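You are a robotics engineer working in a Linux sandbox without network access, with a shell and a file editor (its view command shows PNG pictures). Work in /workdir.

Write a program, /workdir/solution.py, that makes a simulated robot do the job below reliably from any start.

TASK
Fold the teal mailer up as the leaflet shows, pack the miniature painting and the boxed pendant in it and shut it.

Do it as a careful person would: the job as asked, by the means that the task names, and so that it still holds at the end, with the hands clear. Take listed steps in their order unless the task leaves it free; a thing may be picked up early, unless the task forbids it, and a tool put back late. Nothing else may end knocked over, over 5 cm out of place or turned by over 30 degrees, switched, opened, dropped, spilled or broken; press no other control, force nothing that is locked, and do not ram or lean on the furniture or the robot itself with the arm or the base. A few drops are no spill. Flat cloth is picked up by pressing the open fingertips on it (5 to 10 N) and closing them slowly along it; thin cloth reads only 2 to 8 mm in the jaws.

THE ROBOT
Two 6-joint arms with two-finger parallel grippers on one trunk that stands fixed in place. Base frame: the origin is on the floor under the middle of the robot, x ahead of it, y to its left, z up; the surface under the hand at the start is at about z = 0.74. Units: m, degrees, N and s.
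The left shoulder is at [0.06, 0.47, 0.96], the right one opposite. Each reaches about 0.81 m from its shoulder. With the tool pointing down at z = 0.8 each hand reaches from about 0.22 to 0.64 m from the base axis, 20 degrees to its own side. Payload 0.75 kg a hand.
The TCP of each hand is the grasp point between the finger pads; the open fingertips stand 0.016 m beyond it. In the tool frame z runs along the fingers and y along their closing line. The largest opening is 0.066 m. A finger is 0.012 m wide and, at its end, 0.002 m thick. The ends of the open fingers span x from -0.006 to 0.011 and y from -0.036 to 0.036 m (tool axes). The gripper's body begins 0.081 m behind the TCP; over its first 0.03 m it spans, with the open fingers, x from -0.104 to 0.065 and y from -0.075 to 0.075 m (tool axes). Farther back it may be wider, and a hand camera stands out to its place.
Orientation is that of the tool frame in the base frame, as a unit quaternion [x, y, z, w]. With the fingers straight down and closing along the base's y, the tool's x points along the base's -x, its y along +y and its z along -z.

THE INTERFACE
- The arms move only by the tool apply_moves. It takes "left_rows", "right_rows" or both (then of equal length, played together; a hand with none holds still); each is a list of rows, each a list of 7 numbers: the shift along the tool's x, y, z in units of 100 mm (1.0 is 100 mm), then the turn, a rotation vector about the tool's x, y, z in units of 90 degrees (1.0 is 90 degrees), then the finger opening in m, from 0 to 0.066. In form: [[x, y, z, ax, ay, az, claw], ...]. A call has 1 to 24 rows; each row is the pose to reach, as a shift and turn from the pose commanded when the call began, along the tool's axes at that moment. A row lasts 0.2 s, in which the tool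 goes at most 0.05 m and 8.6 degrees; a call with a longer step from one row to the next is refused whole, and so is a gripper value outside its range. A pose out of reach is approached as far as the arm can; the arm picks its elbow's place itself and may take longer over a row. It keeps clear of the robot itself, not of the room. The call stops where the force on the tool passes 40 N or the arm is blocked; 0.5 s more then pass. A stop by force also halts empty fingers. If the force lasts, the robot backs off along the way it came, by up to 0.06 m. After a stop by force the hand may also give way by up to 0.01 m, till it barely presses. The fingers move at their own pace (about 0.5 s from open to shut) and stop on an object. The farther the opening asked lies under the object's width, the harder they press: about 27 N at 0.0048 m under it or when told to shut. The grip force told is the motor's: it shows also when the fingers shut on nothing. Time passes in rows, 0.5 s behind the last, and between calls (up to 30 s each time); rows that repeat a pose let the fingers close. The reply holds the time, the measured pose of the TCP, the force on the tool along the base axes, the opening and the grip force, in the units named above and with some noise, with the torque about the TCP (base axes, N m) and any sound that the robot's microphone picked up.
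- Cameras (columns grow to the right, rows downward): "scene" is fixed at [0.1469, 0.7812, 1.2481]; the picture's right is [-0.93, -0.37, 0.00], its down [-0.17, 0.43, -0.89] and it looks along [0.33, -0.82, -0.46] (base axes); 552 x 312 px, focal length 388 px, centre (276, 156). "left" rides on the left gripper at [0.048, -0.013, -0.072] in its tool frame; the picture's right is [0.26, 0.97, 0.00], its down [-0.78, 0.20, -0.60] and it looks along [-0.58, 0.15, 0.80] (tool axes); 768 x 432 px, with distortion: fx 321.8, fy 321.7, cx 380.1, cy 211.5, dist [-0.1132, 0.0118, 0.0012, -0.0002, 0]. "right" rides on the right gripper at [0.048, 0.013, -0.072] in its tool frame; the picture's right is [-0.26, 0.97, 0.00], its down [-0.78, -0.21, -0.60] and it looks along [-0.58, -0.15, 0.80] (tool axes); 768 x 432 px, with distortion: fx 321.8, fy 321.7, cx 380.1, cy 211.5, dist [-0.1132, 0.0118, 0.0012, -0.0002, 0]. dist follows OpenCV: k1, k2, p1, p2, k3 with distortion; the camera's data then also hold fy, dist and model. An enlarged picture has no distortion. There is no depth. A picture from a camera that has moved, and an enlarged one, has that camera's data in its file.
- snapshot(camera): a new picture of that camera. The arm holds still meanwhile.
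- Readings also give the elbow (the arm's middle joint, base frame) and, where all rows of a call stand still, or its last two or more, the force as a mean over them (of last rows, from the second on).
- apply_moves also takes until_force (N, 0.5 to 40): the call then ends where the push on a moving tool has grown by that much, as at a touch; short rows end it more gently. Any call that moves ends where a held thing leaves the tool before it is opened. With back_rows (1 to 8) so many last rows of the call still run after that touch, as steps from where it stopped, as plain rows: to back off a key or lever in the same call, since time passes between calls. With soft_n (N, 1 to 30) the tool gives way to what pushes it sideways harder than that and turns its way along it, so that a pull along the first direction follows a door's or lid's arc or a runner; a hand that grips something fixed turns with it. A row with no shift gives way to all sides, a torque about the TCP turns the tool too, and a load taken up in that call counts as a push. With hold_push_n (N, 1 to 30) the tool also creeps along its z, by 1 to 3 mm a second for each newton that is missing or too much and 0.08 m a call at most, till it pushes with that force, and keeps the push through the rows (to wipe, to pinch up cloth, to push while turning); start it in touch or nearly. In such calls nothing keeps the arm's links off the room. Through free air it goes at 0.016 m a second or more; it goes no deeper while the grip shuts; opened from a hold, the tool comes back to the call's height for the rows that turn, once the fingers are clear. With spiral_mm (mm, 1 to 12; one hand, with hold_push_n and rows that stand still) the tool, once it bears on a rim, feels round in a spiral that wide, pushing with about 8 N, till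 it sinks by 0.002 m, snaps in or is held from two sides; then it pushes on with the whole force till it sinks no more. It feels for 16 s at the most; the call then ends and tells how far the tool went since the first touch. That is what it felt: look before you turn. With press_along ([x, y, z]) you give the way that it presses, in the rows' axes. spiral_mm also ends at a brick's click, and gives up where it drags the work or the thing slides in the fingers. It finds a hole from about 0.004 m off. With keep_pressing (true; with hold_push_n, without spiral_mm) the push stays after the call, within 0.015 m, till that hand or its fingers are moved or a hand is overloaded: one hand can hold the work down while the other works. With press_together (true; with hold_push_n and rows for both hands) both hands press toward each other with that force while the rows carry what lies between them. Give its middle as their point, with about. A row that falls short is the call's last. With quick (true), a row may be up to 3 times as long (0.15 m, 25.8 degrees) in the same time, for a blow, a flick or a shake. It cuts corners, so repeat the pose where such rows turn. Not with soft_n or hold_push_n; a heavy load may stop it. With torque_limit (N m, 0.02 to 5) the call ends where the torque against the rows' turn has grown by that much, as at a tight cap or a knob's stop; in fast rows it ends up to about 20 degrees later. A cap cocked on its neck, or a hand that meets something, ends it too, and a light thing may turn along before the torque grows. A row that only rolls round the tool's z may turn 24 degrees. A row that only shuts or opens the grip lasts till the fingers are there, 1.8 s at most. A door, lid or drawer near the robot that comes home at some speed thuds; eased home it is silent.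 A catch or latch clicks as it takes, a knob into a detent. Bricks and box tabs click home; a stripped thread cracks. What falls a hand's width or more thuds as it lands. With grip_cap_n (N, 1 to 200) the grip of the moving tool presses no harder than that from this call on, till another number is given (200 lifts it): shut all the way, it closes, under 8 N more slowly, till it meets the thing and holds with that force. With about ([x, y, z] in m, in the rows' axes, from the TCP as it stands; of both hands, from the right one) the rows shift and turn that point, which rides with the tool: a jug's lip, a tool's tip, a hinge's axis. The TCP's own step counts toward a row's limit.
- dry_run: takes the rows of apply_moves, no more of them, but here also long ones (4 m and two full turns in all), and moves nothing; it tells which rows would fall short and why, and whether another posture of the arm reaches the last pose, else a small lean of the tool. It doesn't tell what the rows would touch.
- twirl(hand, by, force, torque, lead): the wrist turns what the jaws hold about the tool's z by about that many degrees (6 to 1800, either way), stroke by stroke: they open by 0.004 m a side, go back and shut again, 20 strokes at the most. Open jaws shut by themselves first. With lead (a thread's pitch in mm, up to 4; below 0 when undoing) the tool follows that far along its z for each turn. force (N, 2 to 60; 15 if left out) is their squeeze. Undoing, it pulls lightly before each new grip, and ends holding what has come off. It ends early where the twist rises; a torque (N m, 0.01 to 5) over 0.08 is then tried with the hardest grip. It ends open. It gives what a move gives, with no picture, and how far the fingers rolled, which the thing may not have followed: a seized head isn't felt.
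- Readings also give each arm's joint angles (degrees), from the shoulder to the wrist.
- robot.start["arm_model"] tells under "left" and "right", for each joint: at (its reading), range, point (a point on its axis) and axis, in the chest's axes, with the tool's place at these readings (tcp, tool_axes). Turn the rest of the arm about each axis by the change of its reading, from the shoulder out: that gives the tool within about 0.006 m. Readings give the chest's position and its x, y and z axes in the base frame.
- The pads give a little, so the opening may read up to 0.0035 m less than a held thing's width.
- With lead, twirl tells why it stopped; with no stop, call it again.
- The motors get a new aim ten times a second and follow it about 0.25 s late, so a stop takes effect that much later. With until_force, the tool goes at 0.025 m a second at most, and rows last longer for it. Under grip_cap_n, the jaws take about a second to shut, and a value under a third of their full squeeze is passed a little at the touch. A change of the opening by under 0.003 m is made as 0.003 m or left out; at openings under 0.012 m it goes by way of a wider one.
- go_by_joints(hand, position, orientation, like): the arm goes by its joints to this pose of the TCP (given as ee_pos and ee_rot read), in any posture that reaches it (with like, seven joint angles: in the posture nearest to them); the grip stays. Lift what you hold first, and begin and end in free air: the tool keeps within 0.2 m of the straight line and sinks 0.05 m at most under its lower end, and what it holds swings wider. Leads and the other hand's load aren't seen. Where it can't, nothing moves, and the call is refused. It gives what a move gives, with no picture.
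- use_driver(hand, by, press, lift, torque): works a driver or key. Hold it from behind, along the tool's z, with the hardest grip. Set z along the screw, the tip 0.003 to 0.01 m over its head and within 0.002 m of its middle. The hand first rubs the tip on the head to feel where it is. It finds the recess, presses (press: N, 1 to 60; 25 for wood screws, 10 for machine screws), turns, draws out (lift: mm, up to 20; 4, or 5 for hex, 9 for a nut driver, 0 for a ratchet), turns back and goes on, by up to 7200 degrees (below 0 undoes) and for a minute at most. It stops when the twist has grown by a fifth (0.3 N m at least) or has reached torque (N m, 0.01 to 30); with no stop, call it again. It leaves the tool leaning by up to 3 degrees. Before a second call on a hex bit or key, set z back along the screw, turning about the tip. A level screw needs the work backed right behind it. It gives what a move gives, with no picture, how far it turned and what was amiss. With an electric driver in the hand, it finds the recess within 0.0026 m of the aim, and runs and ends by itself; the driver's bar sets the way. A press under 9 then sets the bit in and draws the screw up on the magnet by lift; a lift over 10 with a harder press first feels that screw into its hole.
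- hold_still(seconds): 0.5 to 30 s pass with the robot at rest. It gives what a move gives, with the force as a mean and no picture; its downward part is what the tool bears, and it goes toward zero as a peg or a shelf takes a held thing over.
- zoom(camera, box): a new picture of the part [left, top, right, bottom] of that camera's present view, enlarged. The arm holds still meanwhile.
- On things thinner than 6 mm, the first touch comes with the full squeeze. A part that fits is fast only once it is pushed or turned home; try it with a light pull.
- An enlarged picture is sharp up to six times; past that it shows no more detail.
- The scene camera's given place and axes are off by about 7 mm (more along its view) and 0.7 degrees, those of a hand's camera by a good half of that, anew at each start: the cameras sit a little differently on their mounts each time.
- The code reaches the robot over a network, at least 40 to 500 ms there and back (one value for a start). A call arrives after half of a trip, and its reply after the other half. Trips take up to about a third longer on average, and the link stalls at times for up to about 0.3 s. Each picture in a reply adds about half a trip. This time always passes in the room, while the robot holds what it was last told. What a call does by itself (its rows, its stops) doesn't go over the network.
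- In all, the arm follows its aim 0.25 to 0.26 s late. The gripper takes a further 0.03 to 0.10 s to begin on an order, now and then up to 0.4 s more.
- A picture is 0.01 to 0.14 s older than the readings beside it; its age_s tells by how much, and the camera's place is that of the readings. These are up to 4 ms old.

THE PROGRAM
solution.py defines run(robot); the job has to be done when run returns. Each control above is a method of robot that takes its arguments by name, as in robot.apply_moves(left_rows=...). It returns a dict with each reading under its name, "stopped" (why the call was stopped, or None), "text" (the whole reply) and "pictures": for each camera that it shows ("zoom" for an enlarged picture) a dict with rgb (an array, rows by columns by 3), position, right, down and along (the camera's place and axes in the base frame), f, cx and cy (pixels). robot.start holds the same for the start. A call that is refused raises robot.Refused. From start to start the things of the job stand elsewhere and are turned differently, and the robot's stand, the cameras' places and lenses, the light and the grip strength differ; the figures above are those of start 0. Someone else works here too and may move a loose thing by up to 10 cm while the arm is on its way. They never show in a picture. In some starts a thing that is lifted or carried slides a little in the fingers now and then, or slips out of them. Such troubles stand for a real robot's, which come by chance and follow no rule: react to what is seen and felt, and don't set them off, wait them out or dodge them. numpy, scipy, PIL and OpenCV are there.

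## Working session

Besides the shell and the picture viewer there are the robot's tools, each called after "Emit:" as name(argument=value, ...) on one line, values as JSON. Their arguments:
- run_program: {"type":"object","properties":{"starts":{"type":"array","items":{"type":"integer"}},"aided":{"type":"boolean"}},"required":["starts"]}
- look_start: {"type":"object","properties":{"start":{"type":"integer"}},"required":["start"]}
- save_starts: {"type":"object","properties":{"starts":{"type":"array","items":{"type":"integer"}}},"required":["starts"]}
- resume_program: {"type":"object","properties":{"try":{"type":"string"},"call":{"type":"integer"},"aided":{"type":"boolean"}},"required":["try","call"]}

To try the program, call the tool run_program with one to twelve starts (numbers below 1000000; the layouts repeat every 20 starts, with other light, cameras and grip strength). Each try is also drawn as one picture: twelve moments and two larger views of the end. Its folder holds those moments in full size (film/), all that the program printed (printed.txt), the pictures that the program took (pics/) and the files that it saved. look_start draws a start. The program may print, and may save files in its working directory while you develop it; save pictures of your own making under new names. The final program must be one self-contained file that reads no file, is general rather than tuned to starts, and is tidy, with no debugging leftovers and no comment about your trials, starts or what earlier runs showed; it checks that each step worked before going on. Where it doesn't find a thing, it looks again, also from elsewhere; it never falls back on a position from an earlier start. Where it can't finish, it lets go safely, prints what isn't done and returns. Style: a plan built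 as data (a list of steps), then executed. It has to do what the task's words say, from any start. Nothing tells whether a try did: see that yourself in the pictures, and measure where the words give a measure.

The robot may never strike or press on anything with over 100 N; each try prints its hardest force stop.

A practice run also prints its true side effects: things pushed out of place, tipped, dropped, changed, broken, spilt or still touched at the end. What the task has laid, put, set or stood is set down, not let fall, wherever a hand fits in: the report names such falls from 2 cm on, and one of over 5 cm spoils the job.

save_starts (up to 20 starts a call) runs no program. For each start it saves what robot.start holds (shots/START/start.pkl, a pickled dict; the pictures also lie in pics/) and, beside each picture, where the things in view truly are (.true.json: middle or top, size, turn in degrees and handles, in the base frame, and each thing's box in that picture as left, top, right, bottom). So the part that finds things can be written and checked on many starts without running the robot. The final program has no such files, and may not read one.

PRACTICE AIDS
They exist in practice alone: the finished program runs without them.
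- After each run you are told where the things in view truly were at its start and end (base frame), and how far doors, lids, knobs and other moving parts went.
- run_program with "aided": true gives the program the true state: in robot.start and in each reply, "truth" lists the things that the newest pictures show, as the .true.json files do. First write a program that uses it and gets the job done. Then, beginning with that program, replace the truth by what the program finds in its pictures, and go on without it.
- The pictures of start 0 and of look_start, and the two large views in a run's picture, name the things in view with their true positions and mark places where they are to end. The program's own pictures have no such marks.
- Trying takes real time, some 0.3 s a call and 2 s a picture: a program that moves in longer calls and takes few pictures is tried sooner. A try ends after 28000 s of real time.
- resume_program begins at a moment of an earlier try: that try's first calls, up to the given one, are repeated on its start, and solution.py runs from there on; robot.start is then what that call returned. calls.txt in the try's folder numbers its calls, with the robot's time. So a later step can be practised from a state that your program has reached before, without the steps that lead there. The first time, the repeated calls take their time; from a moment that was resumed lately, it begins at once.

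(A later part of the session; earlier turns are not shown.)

```bash
cd /workdir && awk '/ACT roll the right/{c++} c>=1' runs/064_start46/log.txt | cut -c1-170 | head -130
```

```text
 413   876 ACT roll the right side in
 414   881   mv  r [240.  -4.  60.] e[-1.7  1.8  0.8] g0 [364 7 -91] 
 415   882   mv  r [230.  -4.  16.] e[ 0.6 -0.3  0.6] g0 [364 7 -91] 
 416   884   mv  r [224.  -4.   6.] e[ 0.5 -0.4  0.9] g0 [364 7 -91] 
 417   885   mv  r [207.  -4.   6.] e[ 2.9  1.1 -1.1] g0 f[-1.  0.  0.] [364 7 -91] 
 418   886   mv  r [203.  -4.  19.] e[ 0.7  1.3 -0.1] g0 f[-2.  0.  1.] [364 7 -91] riw=27 row=2 rwt=4
 419   888   mv  r [195.  -4.  38.] e[-1.   0.3 -1.1] g0 f[-2.  0.  1.] [364 7 -91] riw=31 row=7 rwt=7
 420   890   mv  r [174.  -4.  70.] e[-4.5 -1.5 -0.2] g0 f[-2.  0.  1.] [364 7 -91] riw=37 row=22 rwt=10
 421   891   mv  r [142.  -4.  90.] e[-1.2 -0.7 -2.2] g0 f[-2.  0.  1.] [364 7 -91] riw=44 row=38 rwt=13
 422   893   mv  r [115.  -4.  90.] e[-1.6 -0.7  0.6] g0 f[-2.  0.  1.] [364 7 -91] riw=32 row=65 rwt=8
 423   894   mv  r [94. -4. 81.] e[-3.6 -0.2  0.8] g0 f[-2.  0.  1.] [364 7 -91] riw=28 row=85 rwt=6
 424   896   mv  r [84. -4. 76.] e[-5.1 -0.7  1.2] g12 f[-4. -0. -3.] [364 7 -91] riw=39 row=90 rwt=13
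 425   897   mv  r [82. -4. 73.] e[-5.4 -0.8  1.6] g19 f[-5. -0. -6.] [364 7 -91] riw=48 rwt=15
 426   898   mv  r [78. -4. 71.] e[-1.9 -0.9 -4.4] g24 f[-3. -0. -8.] [364 7 -91] riw=83 row=88 rwt=19
 427   899   mv  r [72. -4. 66.] e[ 3.4 -1.  -7.7] g21 f[-0.  0. -9.] [364 7 -91] riw=110 row=90
 428   901   mv  r [68. -4. 61.] e[ 5.1  0.2 -8.3] g24 f[ 2.  0. -8.] [364 7 -91] rfe=91 riw=118 row=86 rwt=16
 429   902   mv  r [65. -4. 55.] e[ 5.7  0.7 -6.6] g27 f[ 3.  0. -5.] [364 7 -91] rbe=89 rfe=89 riw=123
 430   904   mv  r [58. -4. 42.] e[ 5.5  2.6 -5.4] g34 f[ 2. -0. -3.] [364 7 -91] riw=129
 431   908   mv  l [190. -15. 130.] e[-1.3  1.1 -1.9] g0 [364 7 -91] 
 433   915   mv  l [193. -48. 170.] e[-1.2  0.4 -1.2] g64 [364 7 -91] 
 434   917   mv  r [55. -4. 27.] e[ 6.   6.2 -3.2] g34 f[ 2. -0. -1.] [365 7 -89] riw=138 row=90
 435   918   mv  r [56. -4. 17.] e[ 3.2  3.4 -1.1] g34 f[ 1.  0. -0.] [360 7 -83] 
 436   920   mv  r [90. -4. 11.] e[-1.5  2.7  4.8] g8 [371 6 -90 TILT 2] riw=122 rwt=57
 437   922   mv  r [89. -1. 10.] e[-1.6  1.2  4.4] g9 f[  0.   0. -10.] [370 7 -89 TILT 1] riw=120 rwt=59
 438   924   mv  r [87. -0.  8.] e[-0.3  0.5  5.6] g9 f[  0.   0. -17.] [370 7 -89] 
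 439   925   mv  r [87. -0.  8.] e[-1.7  1.7  6.2] g9 [371 9 -89 TILT 1] 
 440   928   mv  r [85.  1. 14.] e[ 1.7  1.8 -1. ] g66 [372 5 -89] riw=80 row=60 rwt=32
 441   930   mv  r [ 98. -15. 110.] e[ 1.7 -0.2 -4. ] g66 [370 7 -90] row=52
 443   937   mv  r [267. -39. 170.] e[ 0.8  0.  -1.3] g66 [370 7 -90] 
 446   937 LOOK True ['115/198', '251/293', '228/313'] [370.1   4.8 -90.5] row=49 rwt=90 riw=89 off [ 0.1 -2.2 -0.5] row 49/52 rwt 90/32 riw 89/80
 446   937 ACT roll the right side in
 448   947   mv  l [190. -15. 130.] e[ 0.9 -0.6  1.2] g0 [370 7 -90] 
 449   949   mv  l [ 56. -14.  90.] e[0.7 1.1 0.3] g0 [370 7 -90] 
 451   949 LOOK True ['109/196', '219/312'] [370.2   5.2 -90.5]  off [ 0.2 -1.8 -0.5] rfe 93/89 riw 89/80
 452   952   mv  l [ 46. -10.  12.] e[0.4 0.4 1.5] g0 [370 7 -90] 
 453   953   mv  l [ 46. -10.   3.] e[-0.9  0.9  1.6] g0 [370 6 -90] 
 454   955   mv  l [ 46. -10.   3.] e[-1.2  1.1  0.6] g0 f[  0.   0. -22.] [371 6 -90] 
 456   955 LOOK False ['95/187', '191/287'] [370.2   5.2 -90.5]  off [-0.8 -0.8 -0.5] rfe 93/89 rbe 95/89 riw 89/80
 457   961   mv  r [216. -88. 120.] e[-1.3 -0.2 -1.2] g66 [371 6 -90] 
 459   961 LOOK True ['122/197', '168/228'] [371.1   6.3 -90.6]  off [0.1 0.3 0.4] rfe 93/89 rbe 95/89 riw 89/80
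 461   970   mv  r [190.  -4.  70.] e[0.3 1.8 1.1] g66 [371 6 -91] 
 462   974   mv  r [91. -4. 36.] e[ 1.3  1.2 -0.3] g66 f[-2. -0.  0.] [371 6 -91] rbe=90 rfe=90 row=90
 463   978 NOTE ['stopped in row 7 (right hand): the held thing left the tool; the commanded pose is now the measured one']
 464   979   mv  r [78. -4. 66.] e[ 4.4 -4.2 -8.1] g12 f[-0. -0. -8.] [372 5 -90] riw=123 rwt=30
 465   981   mv  r [76. -4. 64.] e[  6.   -4.9 -13.3] g16 f[  3.   0. -18.] [371 5 -91] rwt=39
 466   983   mv  r [72. -4. 61.] e[  8.7  -4.5 -11.8] g20 f[  4.   0. -11.] [371 5 -91] riw=118 rwt=42
 467   984   mv  r [65. -4. 55.] e[ 6.6  1.4 -6. ] g26 f[ 3. -0. -5.] [371 5 -91] riw=101 row=85 rwt=37
 468   986   mv  r [58. -4. 42.] e[ 5.5  3.  -1.5] g34 f[ 2.  0. -3.] [371 5 -91] 
 469   989   mv  l [190. -15. 130.] e[-1.9 -1.2  0.6] g0 [371 5 -91] 
 471   997   mv  l [193. -53. 170.] e[ 0.2 -1.   0.8] g66 [371 5 -91] 
 472   998   mv  r [55. -4. 27.] e[4.4 4.1 0.4] g34 f[ 2.  0. -1.] [370 8 -88] riw=109 row=88 rwt=42
 473  1000   mv  r [56. -4. 17.] e[1.1 2.3 2.6] g34 f[ 1.  0. -0.] [369 10 -84] riw=111
 474  1001   mv  r [90. -4. 11.] e[-1.7  1.3  5.5] g8 [377 6 -90 TILT 2] riw=122 row=90 rwt=58
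 475  1003   mv  r [88. -3. 10.] e[-1.2  1.4  5.1] g9 f[  0.   0. -10.] [377 7 -90] riw=120 rwt=60
 476  1005   mv  r [87. -1. 10.] e[-0.1  0.1  5.9] g8 f[  0.   0. -17.] [377 7 -90] 
 477  1006   mv  r [87. -1. 10.] e[-1.6  1.2  6.1] g9 [378 8 -90] 
 478  1009   mv  r [85. -0. 16.] e[ 1.5  0.9 -0.8] g66 [379 5 -90] riw=80 row=60 rwt=33
 479  1011   mv  r [ 98. -15. 110.] e[ 1.7 -1.1 -1.6] g66 [378 7 -91] row=52
 481  1018   mv  r [267. -48. 170.] e[-0.9 -0.7 -0.1] g66 [378 7 -91] 
 484  1018 LOOK True ['158/233', '254/270', '213/276'] [377.7   4.8 -90.8] row=48 rwt=30 riw=80 off [-0.3 -2.2  0.2] rfe 94/89 row 48/52 rwt 30/33
 486  1031   mv  l [130. -60. 130.] e[ 1.2 -0.2 -0.7] g30 [378 7 -91] 
 487  1033   mv  l [ 25. -54.  88.] e[ 0.9 -2.   0. ] g30 [378 7 -91] 
 489  1033 LOOK True ['149/228', '217/277'] [378.2   6.3 -90.8]  off [ 0.2 -0.7  0.2] rfe 94/89
 490  1036   mv  l [ 25. -53.  43.] e[0.6 0.6 1.2] g30 [378 7 -91] 
 491  1037   mv  l [ 25. -53.  43.] e[ 0.7 -0.1 -0. ] g2 [379 7 -91] 
 492  1041   mv  l [ 25. -53.  45.] e[0.8 1.8 0.1] g2 [363 1 -90] 
 493  1042   mv  l [ 25. -53.  45.] e[ 1.   1.7 -0.3] g30 [363 1 -90] 
 494  1045   mv  l [130. -60. 130.] e[-2.   3.3 -0.4] g30 [363 1 -90] 
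 496  1056   mv  l [200. -40. 170.] e[-1.1  2.3 -0.3] g66 [363 1 -90] 
 496  1056 ACT roll the right side in
 499  1056 LOOK True ['133/202', '255/264', '188/246'] [362.5  -0.8 -89.9]  off [-0.5 -1.8  0.2] rfe 94/89
 501  1066   mv  l [190. -15. 130.] e[-0.9 -0.5  0.1] g0 [363 1 -90] 
 502  1067   mv  l [ 56. -14.  90.] e[ 1.5 -1.  -0.6] g0 [363 1 -90] 
 504  1067 LOOK True ['128/202', '187/244'] [363.    0.6 -89.9]  off [ 0.  -0.4  0.1] rfe 94/89
 505  1070   mv  l [ 46. -10.  12.] e[1.7 1.7 1.1] g0 [363 1 -90] 
 506  1071   mv  l [ 46. -10.   3.] e[-1.7  0.1  1.4] g0 [363 1 -90] 
 507  1073   mv  l [ 46. -10.   3.] e[-2.   0.3  0.9] g0 f[  0.   0. -22.] [363 0 -90] 
 509  1073 LOOK True ['115/193', '169/227'] [363.8  -0.  -89.9]  off [ 0.8 -0.   0.1] rfe 94/89 rbe 94/89
 510  1077   mv  r [190.  -4.  70.] e[-0.4  0.9  2. ] g66 [363 0 -90] 
 511  1082   mv  r [91. -4. 36.] e[ 0.9 -0.5  0.7] g66 f[-2.  0.  0.] [363 0 -90] row=90
 512  1084   mv  r [78. -4. 66.] e[  3.2  -4.2 -10.1] g12 f[-0. -0. -8.] [364 0 -90] riw=118 rwt=39
 513  1086   mv  r [76. -4. 64.] e[  5.5  -4.6 -11.6] g16 f[  3.  -0. -18.] [364 0 -90] rwt=42
 514  1087   mv  r [72. -4. 61.] e[  8.   -4.3 -11.6] g20 f[  4.   0. -11.] [364 0 -90] riw=118 rwt=45
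 515  1088   mv  r [65. -4. 55.] e[ 7.8 -0.5 -7.2] g26 f[ 3. -0. -5.] [364 0 -90] riw=104 row=87 rwt=41
 516  1090   mv  r [58. -4. 42.] e[ 6.   0.9 -3.3] g34 f[ 2. -0. -3.] [364 0 -90] riw=102
 517  1094   mv  l [190. -15. 130.] e[-2.2  2.4 -1. ] g0 [364 0 -90] 
 519  1101   mv  l [200. -43. 170.] e[-1.9  1.1 -1.8] g66 [364 0 -90] 
 520  1103   mv  r [55. -4. 27.] e[ 4.8  2.1 -1.6] g37 f[ 2. -0. -1.] [362 1 -87] riw=108
 521  1105   mv  r [56. -4. 17.] e[ 1.7  0.3 -0.5] g37 f[ 1. -0. -0.] [363 1 -85] 
 522  1106   mv  r [90. -4. 11.] e[-3.  -1.1  6.2] g8 [368 1 -89 TILT 3] riw=122 row=90 rwt=58
 523  1108   mv  r [87. -5. 11.] e[-0.3  0.6  4.6] g9 f[  0.   0. -10.] [368 1 -88 TILT 1] 
 524  1110   mv  r [87. -5. 10.] e[-0.3  0.3  5.8] g9 f[  0.   0. -17.] [368 1 -88 TILT 1] 
 525  1112   mv  r [87. -5. 10.] e[-3.4  1.7  6.3] g9 [369 4 -88 TILT 1] 
 526  1114   mv  r [83. -3. 16.] e[ 0.4  0.5 -0.1] g66 [369 7 -89] riw=109 row=88 rwt=44
 527  1116   mv  r [ 98. -15. 110.] e[ 2.5 -1.4 -2.9] g66 [365 -4 -89] riw=80 row=52 rwt=34
 529  1123   mv  r [260. -44. 170.] e[-0.6 -0.3 -1.6] g66 [365 -4 -89] 
 532  1123 LOOK True ['125/207', '257/277', '220/289'] [365.3  -6.1 -88.7] row=48 rwt=31 riw=80 off [ 0.3 -2.1  0.3] rfe 94/89 row 48/52 rwt 31/34
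 532  1123 ACT roll the right side in
 534  1133   mv  l [190. -15. 130.] e[ 0.9  0.3 -0.1] g0 [365 -4 -89] 
 535  1135   mv  l [ 56. -14.  90.] e[ 2.1 -0.1  0.6] g0 [365 -4 -89] 
 537  1135 LOOK True ['131/207', '220/280'] [365.7  -4.9 -88.8]  off [ 0.7 -0.9  0.2] rfe 94/89
 538  1137   mv  l [ 46. -10.  12.] e[0.6 1.6 0. ] g0 [365 -4 -89] 
 539  1138   mv  l [ 46. -10.   3.] e[-4.1  2.7  3.4] g0 [365 -4 -89] 
 540  1141   mv  l [ 46. -10.   3.] e[-3.6  2.1  0.9] g0 f[  0.   0. -22.] [365 -4 -89] 
 542  1141 LOOK True ['105/196', '183/259'] [366.   -4.3 -88.7]  off [ 1.  -0.3  0.3] rfe 94/89 rbe 94/89
 543  1145   mv  r [190.  -4.  70.] e[ 0.3 -0.3  2.8] g66 [365 -4 -89] 
 544  1149   mv  r [91. -4. 36.] e[ 0.9  0.9 -0.6] g66 f[-2.  0.  0.] [365 -4 -89] row=90
 545  1151   mv  r [78. -4. 66.] e[  2.8  -5.1 -11.9] g12 f[-0. -0. -8.] [364 -5 -89] riw=124 rwt=37
 546  1153   mv  r [76. -4. 64.] e[  4.   -5.8 -12.6] g14 f[  3.   0. -18.] [364 -5 -89] riw=119 rwt=44
 547  1154   mv  r [72. -4. 61.] e[  7.1  -4.4 -12.8] g18 f[  4.   0. -11.] [364 -5 -89] riw=118 rwt=45
 548  1155   mv  r [65. -4. 55.] e[ 5.9  0.4 -6.5] g27 f[ 3.  0. -5.] [364 -5 -89] riw=101 row=86 rwt=39
 549  1157   mv  r [58. -4. 42.] e[ 5.3  1.5 -4. ] g34 f[ 2. -0. -3.] [364 -5 -89] rwt=41
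 550  1160   mv  l [190. -15. 130.] e[-3.1  1.1 -0.6] g0 [365 -5 -89] 
 552  1169   mv  l [205. -41. 170.] e[-1.2  0.  -1.5] g64 [365 -5 -89] 
 553  1170   mv  r [55. -4. 27.] e[ 5.5  3.2 -0.9] g34 f[ 2.  0. -1.] [362 -3 -86] riw=110 row=88 rwt=43
 554  1172   mv  r [56. -4. 17.] e[ 3.2  4.2 -0. ] g34 f[ 1.  0. -0.] [356 4 -79] riw=117 rwt=46
 555  1173   mv  r [90. -4. 11.] e[-4.5  0.4  6.5] g10 [356 -3 -82 TILT 1] riw=122 rwt=58
 556  1175   mv  r [85. -4. 12.] e[-2.1  3.1  4.4] g10 f[  0.   0. -10.] [358 0 -82 TILT 1] riw=120 rwt=59
 557  1177   mv  r [83. -0. 10.] e[-1.6  0.9  5.7] g10 f[  0.   0. -17.] [360 1 -82 TILT 1] 
 558  1179   mv  r [83. -0. 10.] e[-3.   3.4  5.9] g10 [362 3 -81 TILT 1] 
 559  1181   mv  r [81.  3. 16.] e[1.5 1.9 1. ] g66 [362 3 -81] l=3 riw=108 row=88 rwt=43
 560  1184   mv  r [ 98. -15. 110.] e[ 1.9 -1.1 -4.1] g66 [355 -11 -77] riw=80 row=52 rwt=34
 562  1190   mv  r [255. -52. 170.] e[-0.2  0.3 -1.5] g66 [355 -11 -77] 
 565  1190 LOOK True ['112/204', '163/212', '191/286'] [354.3 -12.5 -76.9] row=48 rwt=90 riw=89 off [-0.7 -1.5  0.1] rfe 93/88 row 48/52 rwt 90/34 riw 89/80
 567  1201   mv  r [130. -60. 130.] e[ 0.6 -0.7 -0.6] g31 [355 -11 -77] 
 568  1203   mv  r [ 25. -53.  88.] e[ 2.1 -3.4 -0.3] g31 [355 -11 -77] 
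 570  1203 LOOK True ['160/230', '181/213'] [351.   -5.8 -76.7]  off [-4.   5.2  0.3] rfe 93/88 rbe 92/88 row 49/52 rwt 92/34 riw 86/80
 570  1203 TROUBLE roll the right side in: the mailer has been moved
 571  1205   mv  r [ 34. -55.  88.] e[-0.2  0.2 -0.4] g31 [355 -11 -77] 
 572  1207   mv  r [ 34. -55.  88.] e[ 0.5 -0.3 -0.7] g61 [355 -11 -77] 
```

```bash
cd /workdir && for r in runs/064_start*; do echo -n "${r#runs/064_start}: "; grep STEP $r/log.txt | awk '{k=$4; l="0"; b="0"; for(i=1;i<=NF;i++){ if($i ~ /^l=/) l=substr($i,3); if($i ~ /^bw=/) b=substr($i,4)}; if (k>=8 && k<=30 && (k==8||k==9||k==10||k==12||k==16||k==20||k==22||k==24||k==26||k==29)) printf "%s:%s/%s ", k, b, l}'; echo; done; awk '/ACT roll the right/{c++} c==1' runs/064_start49/log.txt | cut -c1-190 | head -24; grep -n " l=" runs/064_start49/log.txt | cut -c1-150 | head -30
```

```text
107: 8:7/0 9:27/0 10:83/0 12:83/0 16:69/0 20:83/0 22:88/0 24:88/0 26:89/0 29:90/0 
116: 8:3/6 9:24/10 10:82/11 12:82/11 16:71/10 20:82/10 22:88/8 24:88/8 26:90/10 
145: 8:6/-2 9:28/0 10:82/0 12:82/0 16:71/0 20:83/0 22:88/0 24:88/0 26:89/0 29:89/0 
22: 8:6/-2 9:28/0 10:82/0 12:82/0 16:69/0 20:83/0 22:88/0 24:88/0 26:89/0 29:90/0 
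24: 8:6/-2 9:27/0 10:82/0 12:82/0 16:71/0 20:83/0 22:78/0 
30: 8:5/-2 9:27/0 10:82/5 12:82/5 16:71/5 20:83/4 22:88/3 24:88/3 26:89/2 29:90/2 
33: 8:7/0 9:28/0 10:83/5 12:83/5 16:71/4 20:83/4 22:88/4 24:88/4 26:89/2 29:90/2 
37: 8:7/0 9:28/0 10:83/0 12:83/0 16:72/0 20:83/0 22:88/0 24:88/0 26:89/0 29:89/0 
40: 8:6/-2 9:27/0 10:83/4 12:83/4 16:71/4 20:83/4 22:88/4 24:88/4 26:89/2 29:90/0 
41: 8:0/4 9:24/9 10:81/10 12:81/10 16:70/10 20:82/10 22:88/7 24:88/7 26:89/7 29:90/7 
46: 8:7/0 9:28/0 10:83/4 12:83/4 16:71/4 20:83/4 22:88/3 24:88/3 26:89/3 
49: 8:0/8 9:23/11 10:81/12 12:81/12 16:70/12 20:82/12 22:88/8 24:88/8 26:89/10 
 438   845 ACT roll the right side in
 439   849   mv  r [240.  -4.  60.] e[0.1 4.  1.8] g0 [363 3 -92] 
 440   850   mv  r [230.  -4.  16.] e[ 0.   0.6 -0.3] g0 [363 3 -92] 
 441   851   mv  r [224.  -4.   6.] e[-0.4 -0.6  0. ] g0 [363 3 -92] 
 442   852   mv  r [207.  -4.   6.] e[ 3.3 -0.2 -1.1] g0 f[-1.  0.  0.] [363 3 -92] 
 443   853   mv  r [203.  -4.  19.] e[ 1.6 -0.   0.7] g0 f[-2.  0.  1.] [363 3 -92] riw=24 rwt=5
 444   855   mv  r [195.  -4.  38.] e[-0.4  0.3  0.8] g0 f[-2.  0.  1.] [363 3 -92] riw=29 row=6 rwt=8
 445   856   mv  r [174.  -4.  70.] e[-4.7 -1.3  1.3] g0 f[-2.  0.  1.] [363 3 -92] riw=36 row=21 rwt=12
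 446   858   mv  r [142.  -4.  90.] e[-2.  -0.8  0.8] g0 f[-2.  0.  1.] [363 3 -92] row=40
 447   859   mv  r [115.  -4.  90.] e[15.5 13.7 -2.8] g0 f[-2.  0.  1.] [365 4 -90] riw=34 row=48
 448   860   mv  r [94. -4. 81.] e[28.7 35.1  3.8] g0 f[-2.  0.  1.] [374 11 -84] rlw=4 row=45 rwt=14
 449   861 NOTE ['stopped in row 2 (right hand): the force on the tool passed its limit at 41 N (the readings are from after the stop); the commanded pose is now the measured one']
 449   861   mv  r [120.  40.  84.] e[0. 0. 0.] g13 [377 15 -82] 
 449   861 TROUBLE roll the right side in: stopped in row 2 (right hand): the force on the tool passed its limit at 41 N (the readings are from after the stop); the commanded pose is now the
 450   863   mv  r [124.  40.  80.] e[ 1.7  0.3 -0.8] g14 [377 15 -82] 
 451   864   mv  r [124.  40.  80.] e[ 1.5 -0.8 -0.6] g44 [378 15 -81] riw=30 row=56 rwt=9
 452   866   mv  r [165.  30. 136.] e[ -8.6 -14.2  -6.6] g44 [371 2 -90 TILT 20] row=26 rwt=6
 453   871   mv  r [197. -39. 170.] e[-0.1 -2.8  0.7] g66 [365 -20 -102 TILT 27] riw=18 rwt=2
 454   872   mv  [368 -6 -103] 
 455   874   mv  [368 -6 -103] 
 457   881   mv  [368 -6 -103] row=22
 460   881 LOOK True ['154/155', '292/299', '178/187'] [ 370.9  -13.7 -103.4] row=20 rwt=10 riw=10 off [ 2.9 -7.7 -0.4] rwt 10/1 riw 10/18
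 462   893   mv  r [130. -60. 130.] e[ 1.3 -1.2  1.3] g30 [368 -6 -103] 
 463   894   mv  r [ 25. -54.  88.] e[ 2.6 -0.6 -0.7] g30 [368 -6 -103] 
146: 187   345   mv  r [ 95. 196.  19.] e[ 0.2 -1.8  0.3] g66 f[-3. -7.  0.] [354 5 -89] bw=4 l=4 rlw=3
147: 188   346   mv  r [ 95. 191.  39.] e[ 0.3 -1.8  1.3] g66 f[-3. -7.  0.] [354 5 -89] bw=9 l=9 rlw=6
148: 189   348   mv  r [ 95. 186.  54.] e[ 0.2 -0.8  0.6] g66 f[-3. -7.  0.] [354 5 -89] bw=13 l=12 rlw=9
149: 190   349   mv  r [ 95. 179.  68.] e[ 0.2 -2.6  2. ] g66 f[-3. -7.  0.] [354 5 -89] bw=15 l=21 rlw=11
150: 192   353   mv  r [ 95. 174.  77.] e[ 0.3 -3.9 -0.1] g66 f[-3. -6.  0.] [354 5 -89] l=27
151: 194   357   mv  r [ 95. 191.  39.] e[-15.2 -11.6  -0.4] g66 f[-1. -4.  0.] [354 5 -89] l=8
156: 200   370 STEP 8 crease the back wall True x1 [354 5 -89] fw=85 lfe=-8 l=8 rfe=-8
163: 207   387   mv  r [ 97. 192.  26.] e[-4.6 -1.4 -1.7] g66 f[-2. -5.  0.] [355 4 -89] bw=4 l=16
164: 208   388   mv  r [ 97. 184.  50.] e[-6.  -4.1 -1.3] g66 f[-2. -5.  0.] [355 4 -89] bw=10 l=24
165: 209   390   mv  r [ 97. 171.  72.] e[-6.1 -3.1 -3.6] g66 f[-1. -4.  0.] [355 4 -89] bw=18 l=26
170: 214   398   mv  r [ 97. 178.  58.] e[1.6 4.1 3.7] g66 [355 4 -89] bw=23 l=11
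174: 219   409 STEP 9 lift the back wall True x1 [355 4 -89] bw=23 fw=85 lfe=-8 l=11 rfe=-8
190: 240   448   mv  r [ 97. 152.  92.] e[-0.7  0.3 -2.1] g66 f[-0. -1.  0.] [356 3 -89] bw=36 l=14
191: 241   450   mv  r [ 97. 123. 113.] e[-0.2  1.2 -2.5] g66 f[-0. -1.  0.] [356 3 -89] bw=47 l=18 rlw=2
192: 242   451   mv  r [ 97.  90. 126.] e[ 0.1  1.4 -3.2] g66 f[-0. -1.  0.] [356 3 -89] l=22
199: 249   459   mv  r [ 97. -60.  68.] e[-1.2  5.  -2.5] g31 f[-0. -0.  0.] [356 2 -89] lbe=-2 l=24 rlw=8
200: 251   475   mv  r [ 97.  83. 128.] e[ 2.2  3.1 -2.5] g66 [356 2 -89] bw=81 l=12
204: 256   486 STEP 10 fold the back wall up True x1 [356 2 -89] bw=81 fw=85 lfe=-8 l=12 rfe=-8
205: 256   486 STEP 11 draw the mailer to the middle True x0 [356 2 -89] bw=81 fw=85 lfe=-8 l=12 rfe=-8
206: 256   486 STEP 12 firm up the back wall True x0 [356 2 -89] bw=81 fw=85 lfe=-8 l=12 rfe=-8
226: 282   536 STEP 13 fold the right back ear in True x1 [357 1 -89] bw=72 fw=85 lfe=-8 l=12 rbe=91 rfe=-8
236: 292   564 STEP 14 fold the right front ear in True x1 [357 0 -89] bw=72 fw=78 lfe=-8 l=12 rbe=91 rfe=92
256: 317   611 STEP 15 fold the left back ear in True x1 [357 1 -89] bw=70 fw=78 lbe=94 lfe=-8 l=12 rbe=91 rfe=92
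275: 337   670 STEP 16 fold the left front ear in True x2 [357 1 -89] bw=70 fw=75 lbe=94 lfe=98 l=12 rbe=91 rfe=92
277: 338   670 STEP 17 move the miniature painting out of the way True x0 [357 1 -89] bw=70 fw=75 lbe=94 lfe=98 l=12 rbe=91 rfe=92
279: 339   670 STEP 18 move the boxed pendant out of the way True x0 [357 1 -89] bw=70 fw=75 lbe=94 lfe=98 l=12 rbe=91 rfe=92
288: 347   684 STEP 19 set the front wall upright True x1 [357 1 -89] bw=70 fw=86 lbe=94 lfe=98 l=12 rbe=91 rfe=92
297: 357   709 STEP 20 set the back wall upright True x1 [357 0 -89] bw=82 fw=86 lbe=94 lfe=98 l=12 rbe=91 rfe=92
312: 372   735 STEP 21 crease the left side True x1 [357 1 -89] bw=82 fw=86 lbe=94 lfe=98 liw=18 l=12 rbe=91 rfe=92
334: 394   774   mv  l [56. -4. 17.] e[3.6 1.3 0.2] g34 f[ 1.  0. -0.] [355 1 -94] liw=62 l=9
```

```bash
cd /workdir && for s in 49 116 41 22 107 30 33; do echo == $s; awk '/ACT crease the back/{c++} /STEP 8/{c=0} c>=1' runs/064_start$s/log.txt | grep -E "f\[-[0-9]\. -[0-9]" | cut -c12-120; done; grep PLACES runs/064_start*/log.txt | cut -c1-150
```

```text
== 49
  mv  r [ 95. 197.   0.] e[-0.8 -1.6  1.5] g66 f[-3. -7. -4.] [354 5 -89] 
  mv  r [ 95. 196.  19.] e[ 0.2 -1.8  0.3] g66 f[-3. -7.  0.] [354 5 -89] bw=4 l=4 rlw=3
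  mv  r [ 95. 191.  39.] e[ 0.3 -1.8  1.3] g66 f[-3. -7.  0.] [354 5 -89] bw=9 l=9 rlw=6
  mv  r [ 95. 186.  54.] e[ 0.2 -0.8  0.6] g66 f[-3. -7.  0.] [354 5 -89] bw=13 l=12 rlw=9
  mv  r [ 95. 179.  68.] e[ 0.2 -2.6  2. ] g66 f[-3. -7.  0.] [354 5 -89] bw=15 l=21 rlw=11
  mv  r [ 95. 174.  77.] e[ 0.3 -3.9 -0.1] g66 f[-3. -6.  0.] [354 5 -89] l=27
  mv  r [ 95. 191.  39.] e[-15.2 -11.6  -0.4] g66 f[-1. -4.  0.] [354 5 -89] l=8
== 116
  mv  l [ 95. 198.   0.] e[-1.7 -0.8  1.5] g66 f[-3. -7. -4.] [364 2 -93] 
  mv  l [ 95. 196.  19.] e[ 0.7 -1.5  0.9] g66 f[-3. -7.  0.] [363 2 -92] bw=5 llw=3 l=4
  mv  l [ 95. 191.  39.] e[ 0.6 -0.9  0.8] g66 f[-3. -7.  0.] [363 2 -92] bw=10 llw=6 l=8
  mv  l [ 95. 186.  54.] e[ 0.5 -0.7  1.4] g66 f[-3. -7.  0.] [363 2 -92] bw=14 llw=8 l=12
  mv  l [ 95. 179.  68.] e[ 0.3 -2.6  3.4] g66 f[-3. -7.  0.] [363 2 -92] bw=17 llw=10 l=19
  mv  l [ 95. 174.  77.] e[ 0.5 -3.8  2.7] g65 f[-3. -6.  0.] [363 2 -92] l=23
  mv  l [ 95. 191.  39.] e[-15.2 -12.4   1.1] g64 f[-1. -4.  0.] [363 2 -92] bw=3 l=6
== 41
  mv  r [ 95. 197.   0.] e[ 0.5 -0.9  1.3] g66 f[-3. -7. -4.] [357 1 -90] 
  mv  r [ 95. 196.  19.] e[ 1.  -1.4  1.7] g66 f[-3. -7.  0.] [357 1 -90] bw=5 l=5 rlw=4
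  mv  r [ 95. 191.  39.] e[ 1.  -0.8  0.9] g66 f[-3. -7.  0.] [357 1 -90] bw=9 l=9 rlw=6
  mv  r [ 95. 186.  54.] e[ 1.4 -1.1  1.8] g66 f[-3. -7.  0.] [357 1 -90] bw=13 l=13 rlw=9
  mv  r [ 95. 179.  68.] e[ 0.9 -1.7  1.3] g66 f[-3. -7.  0.] [357 1 -90] bw=15 l=20 rlw=11
  mv  r [ 95. 174.  77.] e[-25.6 -28.1  -1.4] g66 f[-3. -6.  0.] [357 1 -90] l=4
  mv  r [ 95. 191.  39.] e[-12.3 -12.2  -0.7] g66 f[-1. -4.  0.] [357 0 -90] 
== 22
  mv  l [ 95. 197.  -0.] e[ 0.2 -0.7  1.2] g66 f[-3. -7. -4.] [343 42 -66] 
  mv  l [ 95. 196.  19.] e[ 0.3 -0.2 -0.2] g66 f[-3. -7.  0.] [343 42 -66] bw=5 llw=3 l=4
  mv  l [ 95. 191.  39.] e[0.  0.  0.3] g66 f[-3. -7.  0.] [343 42 -66] bw=10 llw=6 l=9
  mv  l [ 95. 186.  54.] e[ 0.1 -0.1  2. ] g66 f[-3. -7.  0.] [343 42 -66] bw=14 llw=9 l=13
  mv  l [ 95. 179.  68.] e[-0.1  0.1  2. ] g66 f[-3. -7.  0.] [343 42 -66] bw=19 llw=11 l=15
  mv  l [ 95. 174.  77.] e[0.2 0.3 0.9] g66 f[-3. -6.  0.] [343 42 -66] bw=22
  mv  l [ 95. 191.  39.] e[ -7.7 -12.7  -0. ] g66 f[-1. -4.  0.] [343 42 -66] bw=6 l=-2
== 107
  mv  r [ 95. 197.   1.] e[-2.3 -0.2  0.7] g66 f[-3. -7. -4.] [366 -3 -91] 
  mv  r [ 95. 196.  19.] e[-1.5 -0.9  1.1] g66 f[-3. -7.  0.] [365 -3 -92] bw=4 l=5 rlw=3
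  mv  r [ 95. 191.  39.] e[-1.2 -0.5  1. ] g66 f[-3. -7.  0.] [365 -3 -92] bw=9 l=9 rlw=6
  mv  r [ 95. 186.  54.] e[-1.4 -1.   2.8] g66 f[-3. -7.  0.] [365 -3 -92] bw=14 l=13 rlw=9
  mv  r [ 95. 179.  68.] e[-1.4 -0.7  1.9] g66 f[-3. -7.  0.] [365 -3 -92] bw=19 l=14
  mv  r [ 95. 174.  77.] e[-1.3 -1.3  2.9] g66 f[-3. -6.  0.] [365 -3 -92] bw=23
  mv  r [ 95. 191.  39.] e[-1.2 -0.5  2.2] g66 f[-1. -4.  0.] [365 -3 -92] bw=13 l=4 rlw=3
== 30
  mv  l [ 95. 198.   0.] e[ 0.5 -0.5  1.3] g66 f[-3. -7. -4.] [336 30 -67] 
  mv  l [ 95. 196.  19.] e[ 0.7 -0.5  1.9] g66 f[-3. -7.  0.] [336 31 -67] bw=5 llw=4 l=4
  mv  l [ 95. 191.  39.] e[ 0.6  0.4 -0.4] g66 f[-3. -7.  0.] [336 31 -67] bw=9 llw=6 l=8
  mv  l [ 95. 186.  54.] e[0.5 0.5 0.4] g66 f[-3. -7.  0.] [336 31 -67] bw=13 llw=9 l=12
  mv  l [ 95. 179.  68.] e[0.2 0.9 0.7] g66 f[-3. -7.  0.] [336 31 -67] bw=18 llw=11 l=14
  mv  l [ 95. 174.  77.] e[0.1 0.7 0.6] g66 f[-3. -6.  0.] [336 31 -67] bw=22
  mv  l [ 95. 191.  39.] e[ -8.3 -11.2   0.3] g66 f[-1. -4.  0.] [336 31 -67] bw=5 l=-2
== 33
  mv  l [ 95. 198.   1.] e[-0.3 -0.   1.1] g66 f[-3. -7. -4.] [355 -2 -88] 
  mv  l [ 95. 198.   1.] e[-1.2  0.5  1.3] g66 f[-3. -7. -4.] [353 -5 -87] 
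  mv  l [ 95. 196.  19.] e[-1.5  0.2  0.9] g66 f[-3. -7.  0.] [353 -5 -87] bw=4 llw=3 l=4
  mv  l [ 95. 191.  39.] e[-1.5  0.6  1.8] g66 f[-3. -7.  0.] [353 -5 -87] bw=10 llw=6 l=8
  mv  l [ 95. 186.  54.] e[-1.2  0.5  3. ] g66 f[-3. -7.  0.] [353 -5 -87] bw=14 llw=8 l=13
  mv  l [ 95. 179.  68.] e[-1.4 -0.2  4.4] g66 f[-3. -7.  0.] [353 -5 -87] bw=20 l=14
  mv  l [ 95. 174.  77.] e[-1.6  0.2  3.6] g66 f[-3. -6.  0.] [353 -5 -87] bw=23
  mv  l [ 95. 191.  39.] e[-2.2  1.5  2.5] g66 f[-1. -4.  0.] [353 -5 -87] bw=13 llw=3 l=4
runs/064_start107/log.txt:  24    48 PLACES 1 0.24400000000000002 {'flat': array([355.,   0., -90.]), 'home': array([360.,   0., -90.])}
runs/064_start116/log.txt:  24    47 PLACES -1 0.196 {'flat': array([355.,   0., -90.]), 'home': array([360.,   0., -90.])}
runs/064_start145/log.txt:  24    59 PLACES 1 0.156 {'flat': array([ 350. ,    0. , -107.2]), 'home': array([360.,   0., -90.])}
runs/064_start22/log.txt:  24    58 PLACES -1 0.156 {'flat': array([340. ,  40. , -67.1]), 'home': array([360.,   0., -90.])}
runs/064_start24/log.txt:  24    47 PLACES -1 0.164 {'flat': array([360.,  10., -90.]), 'home': array([360.,   0., -90.])}
runs/064_start30/log.txt:  24    46 PLACES -1 0.16 {'flat': array([340. ,  30. , -67.1]), 'home': array([360.,   0., -90.])}
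runs/064_start33/log.txt:  24    48 PLACES -1 0.156 {'flat': array([355.,   0., -90.]), 'home': array([360.,   0., -90.])}
runs/064_start37/log.txt:  25    59 PLACES -1 0.30000000000000004 {'flat': array([360.,  10., -90.]), 'home': array([360.,   0., -90.])}
runs/064_start40/log.txt:  24    49 PLACES -1 0.20400000000000001 {'flat': array([355.,   0., -90.]), 'home': array([360.,   0., -90.])}
runs/064_start41/log.txt:  24    49 PLACES 1 0.20400000000000001 {'flat': array([355.,   0., -90.]), 'home': array([360.,   0., -90.])}
runs/064_start46/log.txt:  24    54 PLACES -1 0.2 {'flat': array([355.,   0., -90.]), 'home': array([360.,   0., -90.])}
runs/064_start49/log.txt:  25    52 PLACES 1 0.252 {'flat': array([355.,   0., -90.]), 'home': array([360.,   0., -90.])}
```

```bash
cd /workdir && for s in 46 22 107; do awk '/ACT roll the left/{c++} /STEP 22/{c=0} c==1' runs/064_start$s/log.txt | cut -c1-150 | tail -n +18 | head -14; echo; done; awk '/ACT roll the left/{c++} c==1||c==2' runs/064_start24/log.txt | cut -c1-150 | tail -n +14 | head -48
```

```text
 364   781   mv  l [58. -4. 42.] e[ 5.5  1.1 -3.5] g35 f[ 2.  0. -3.] [362 4 -91] lbe=89 lfe=89 liw=49
 365   785   mv  r [190. -15. 130.] e[ 1.5  0.8 -0.7] g0 [362 4 -91] 
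 367   792   mv  r [202. -39. 170.] e[ 0.3 -1.  -2.7] g66 [362 4 -91] 
 368   794   mv  l [55. -4. 27.] e[ 3.9  1.2 -1.5] g35 f[ 2.  0. -1.] [363 5 -91] liw=54
 369   795   mv  l [56. -4. 17.] e[ 2.6  1.1 -0.4] g35 f[ 1. -0. -0.] [363 5 -91] liw=58
 370   797   mv  l [90. -4. 11.] e[-1.2  2.3  5.3] g8 [364 7 -91] liw=109 lwt=71
 371   799 NOTE ['heard: click']
 371   799   mv  l [89. -2. 10.] e[-0.2  0.2  0.9] g9 f[  0.   0. -10.] [365 6 -91] bw=87 fw=88 liw=96 lwt=84
 372   800   mv  l [89. -2. 10.] e[-0.2  0.3  0.9] g9 [365 6 -91] 
 373   802   mv  l [89. -2. 11.] e[0.7 1.  0.1] g66 [365 6 -91] 
 374   805   mv  l [ 98. -15. 110.] e[ 4.7 -1.3 -3.3] g66 [364 7 -91] 
 376   812   mv  l [258. -45. 170.] e[-0.3  0.8 -1.7] g66 [364 7 -91] 
 379   812 LOOK True ['217/222', '235/236', '237/253'] [364.2   4.8 -91.2] low=89 lwt=70 liw=79 off [ 0.2 -2.2 -0.2] lfe 94/89 lwt 70/84 liw 79/95
 380   817   mv  l [110. -30. 100.] e[ 1.8 -1.8  0.5] g0 [364 7 -91] 

 519  1206   mv  l [58. -4. 42.] e[ 4.3  2.8 -3.8] g34 f[ 2.  0. -3.] [364 1 -90] lbe=89 lfe=90 liw=50
 520  1210   mv  r [190. -15. 130.] e[-1.4  0.1 -2.4] g0 [364 1 -91] 
 522  1218   mv  r [199. -43. 170.] e[-0.4 -1.6 -1.9] g64 [364 1 -91] 
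 523  1219   mv  l [55. -4. 27.] e[ 4.1  3.1 -2.6] g34 f[ 2.  0. -1.] [364 3 -91] liw=56
 524  1220   mv  l [56. -4. 17.] e[ 4.7  3.9 -1.7] g34 f[ 1. -0. -0.] [364 4 -91] liw=61
 525  1222   mv  l [90. -4. 11.] e[0.1 3.1 3.4] g8 [365 4 -90] liw=110 lwt=71
 526  1224 NOTE ['heard: click']
 526  1224   mv  l [90. -1.  8.] e[-0.7  0.7 -2.5] g9 f[  0.   0. -10.] [365 4 -90] bw=88 fw=88 liw=96 lwt=85
 527  1226   mv  l [90. -1.  8.] e[-0.7  1.2 -2.4] g9 [365 4 -90] 
 528  1228   mv  l [89.  0.  6.] e[ 2.   3.9 -0.9] g66 [369 -2 -89] 
 529  1231   mv  l [ 98. -15. 110.] e[ 2.3  0.6 -3.5] g66 [369 -2 -89] 
 531  1238   mv  l [261. -43. 170.] e[-0.3  0.4 -1.6] g66 [369 -2 -89] 
 534  1238 LOOK True ['259/270', '297/302', '246/268'] [367.8  -3.7 -89.4] low=89 lwt=72 liw=80 off [-1.2 -1.7 -0.4] lfe 96/89 lwt 72/85 rfe 99/96
 535  1244   mv  l [110. -30. 100.] e[ 1.1 -1.1 -0.2] g0 [369 -2 -89] 

 342   663   mv  l [58. -4. 42.] e[ 5.2  2.9 -2.4] g33 f[ 2. -0. -3.] [369 -4 -92] lbe=89 lfe=90 liw=50
 343   666   mv  r [190. -15. 130.] e[ 0.5  3.  -1. ] g0 [369 -4 -92] 
 345   673   mv  r [198. -38. 170.] e[-1.3  2.4 -1.5] g64 [369 -4 -92] 
 346   675   mv  l [55. -4. 27.] e[ 3.4  2.1 -2. ] g37 f[ 2. -0. -1.] [369 -3 -92] liw=56
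 347   676   mv  l [56. -4. 17.] e[ 3.1  1.5 -0.8] g34 f[ 1.  0. -0.] [369 -2 -92] liw=60
 348   678   mv  l [90. -4. 11.] e[0.6 0.5 4.8] g8 [369 0 -92] liw=110 lwt=71
 349   679   mv  l [91. -4. 10.] e[0.3 0.2 5.6] g8 f[  0.   0. -10.] [369 1 -92 TILT 1] 
 350   681   mv  l [91. -3.  9.] e[-0.   0.2  5.9] g8 f[  0.   0. -17.] [369 1 -92 TILT 1] 
 351   682   mv  l [91. -3.  9.] e[0.1 0.6 6.1] g8 [369 1 -91] 
 352   684   mv  l [91. -3. 15.] e[ 4.6  0.4 -2.6] g66 [370 1 -91] liw=105
 353   686   mv  l [ 98. -15. 110.] e[ 4.2 -2.  -3.6] g66 [370 1 -91] 
 355   693   mv  l [261. -51. 170.] e[ 1.8 -1.7 -2.9] g66 [370 1 -91] 
 358   693 LOOK True ['258/288', '254/261', '234/259'] [364.1   3.2 -91.2] low=88 lwt=74 liw=80 off [-5.9  2.2 -0.2] lfe 94/89 liw 80/105
 359   697   mv  l [110. -30. 100.] e[-0.1  1.8  0.4] g0 [370 1 -91] 

 370   684   mv  l [78. -4. 71.] e[-3.4 -1.9  0.7] g23 f[-3.  0. -8.] [360 -2 -91] liw=36 lwt=32
 371   686   mv  l [72. -4. 66.] e[ 1.6 -1.7 -4.1] g21 f[-0. -0. -9.] [360 -2 -91] lbe=93 lfe=100 liw=34 low=90 lwt=72
 372   687   mv  l [68. -4. 61.] e[ 2.  -0.5 -3. ] g25 f[ 2. -0. -8.] [360 -2 -91] lbe=104 liw=52 lwt=70
 373   689   mv  l [65. -4. 55.] e[ 3.4  1.1 -2.3] g28 f[ 3. -0. -5.] [360 -2 -91] lbe=97 lfe=98 liw=66
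 374   690   mv  l [58. -4. 42.] e[ 6.2  1.2 -3.5] g34 f[ 2. -0. -3.] [360 -2 -91] lbe=93 lfe=91 liw=82 low=89 lwt=65
 375   693   mv  r [190. -15. 130.] e[ 1.4  4.7 -2.5] g0 [360 1 -91] lbe=91 lfe=89 liw=80
 377   700   mv  r [199. -42. 170.] e[2.1 1.6 0.4] g64 [360 1 -91] 
 378   702   mv  l [55. -4. 27.] e[ 7.8  1.7 -3.5] g35 f[ 2. -0. -1.] [360 5 -92] liw=85
 379   703   mv  l [56. -4. 17.] e[ 6.7  3.5 -0.5] g34 f[ 1. -0. -0.] [361 5 -92] liw=90
 380   704   mv  l [90. -4. 11.] e[4.4 1.4 1.8] g8 [361 7 -91] liw=115
 381   706   mv  l [94. -3.  8.] e[0.3 0.2 5. ] g9 f[  0.   0. -10.] [361 8 -91] liw=120 lwt=60
 382   708   mv  l [95. -2.  8.] e[ 0.3 -0.2  4.2] g9 f[  0.   0. -17.] [361 8 -91 TILT 1] 
 383   709   mv  l [95. -2.  8.] e[ 0.5 -0.   4. ] g9 [361 8 -91] 
 384   711   mv  l [95. -3. 12.] e[ 4.   1.  -0.8] g66 [362 15 -92] lfe=87 liw=69 low=60 lwt=37
 385   713   mv  l [ 98. -15. 110.] e[ 5.1 -1.7 -3.9] g66 [359 5 -90] low=51
 387   719   mv  l [260. -48. 170.] e[ 1.6 -1.5 -2.7] g66 [359 5 -90] 
 390   719 LOOK True ['216/244', '203/294', '174/193'] [365.    5.9 -89.7] low=41 lwt=88 liw=88 off [6.  0.9 0.3] lfe 98/87!! lbe 100/88!! low 41/51!!
 390   719 ACT roll the left side in
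 392   728   mv  r [190. -15. 130.] e[-0.1  0.3  0.1] g0 [359 5 -90] 
 393   729   mv  r [ 56. -14.  90.] e[ 2.6 -2.3  0.8] g0 [359 5 -90] 
 395   729 LOOK True ['222/253', '188/267'] [364.8   5.1 -89.8]  off [5.8 0.1 0.2] lfe 96/87!! liw 89/69 rfe 95/91
 396   730   mv  r [ 46. -10.  12.] e[-1.1  2.4  0.5] g0 [359 5 -90] 
 397   731   mv  r [ 46. -10.   3.] e[-4.8  3.2  3.5] g0 [359 5 -90] 
 398   733   mv  r [ 46. -10.   3.] e[-3.7  2.8  0.7] g0 f[  0.   0. -22.] [359 5 -90] 
 400   733 LOOK True ['231/250', '178/218'] [365.2   4.8 -89.8]  off [ 6.2 -0.2  0.2] lfe 96/87!! lbe 100/88!! liw 88/69 rfe 94/91 rbe 99/94
 401   738   mv  l [190.  -4.  70.] e[1.  2.1 1.5] g66 [359 5 -90] 
 402   742   mv  l [91. -4. 36.] e[-0.   0.7  0.4] g66 f[-2.  0.  0.] [359 5 -90] lfe=89 low=90
 403   744   mv  l [78. -4. 66.] e[ 2.6 -3.3 -4.7] g14 f[-0.  0. -8.] [360 5 -90] liw=96 low=87 lwt=41
 404   746   mv  l [76. -4. 64.] e[ 4.4 -4.3 -9.2] g16 f[  3.  -0. -18.] [359 5 -90] liw=113 low=89 lwt=48
 405   747   mv  l [72. -4. 61.] e[  7.4  -4.4 -10. ] g21 f[  4.  -0. -11.] [359 5 -90] liw=108 lwt=56
 406   748   mv  l [65. -4. 55.] e[ 7.8 -1.7 -6.8] g27 f[ 3. -0. -5.] [359 5 -90] liw=96 lwt=52
 407   750   mv  l [58. -4. 42.] e[ 7.  -0.2 -3.9] g33 f[ 2. -0. -3.] [359 5 -90] 
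 408   753   mv  r [190. -15. 130.] e[-1.5  1.6 -4.2] g0 [359 5 -90] 
 410   760   mv  r [205. -46. 170.] e[-0.9  1.2 -3.3] g64 [359 6 -90] 
 411   762   mv  l [55. -4. 27.] e[ 6.   0.9 -2.5] g37 f[ 2. -0. -1.] [360 8 -90] liw=98
 412   763   mv  l [56. -4. 17.] e[ 4.1  0.6 -0.2] g37 f[ 1.  0. -0.] [360 9 -90] 
 413   765   mv  l [90. -4. 11.] e[ 3.5 -0.9  0.7] g8 [360 13 -90] liw=119 low=90 lwt=61
 414   766   mv  l [94. -5.  8.] e[ 0.5 -0.3  3.9] g9 f[  0.   0. -10.] [360 13 -89] 
 415   768   mv  l [94. -5.  8.] e[ 0.3 -0.1  3.9] g9 f[  0.   0. -17.] [360 13 -89] 
 416   770   mv  l [94. -5.  8.] e[ 1.7 -0.1  3.7] g9 [360 15 -90] 
 417   772   mv  l [96. -5. 12.] e[2.1 0.8 1.3] g66 [360 20 -90] lbe=87 lfe=87 liw=70 low=60 lwt=38
 418   774   mv  l [ 98. -15. 110.] e[ 3.4 -3.3 -3.1] g66 [360 9 -89] low=52
 420   780   mv  l [255. -44. 170.] e[-0.1 -2.2 -0.9] g66 [360 9 -89] 
 423   780 LOOK True ['208/229', '195/220', '171/224'] [365.1   9.4 -89.3] low=51 lwt=29 liw=78 off [ 5.1  0.4 -0.3] lfe 96/87 lbe 101/87!! lwt 29/37 
 425   790   mv  l [130. -60. 130.] e[ 1.8  0.4 -0.8] g31 [360 9 -89] 
 426   791   mv  l [ 25. -66.  87.] e[-1.6  0.6 -0.8] g31 [360 9 -89] 
 428   791 LOOK True ['207/234', '172/206'] [366.   10.5 -89.4]  off [ 6.   1.5 -0.4] lfe 96/87!! lbe 102/87!! lwt 29/37 liw 78/70 rbe 96/94
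 429   792   mv  l [ 25. -58.  43.] e[2.6 1.3 0.1] g31 [360 9 -89] 
```

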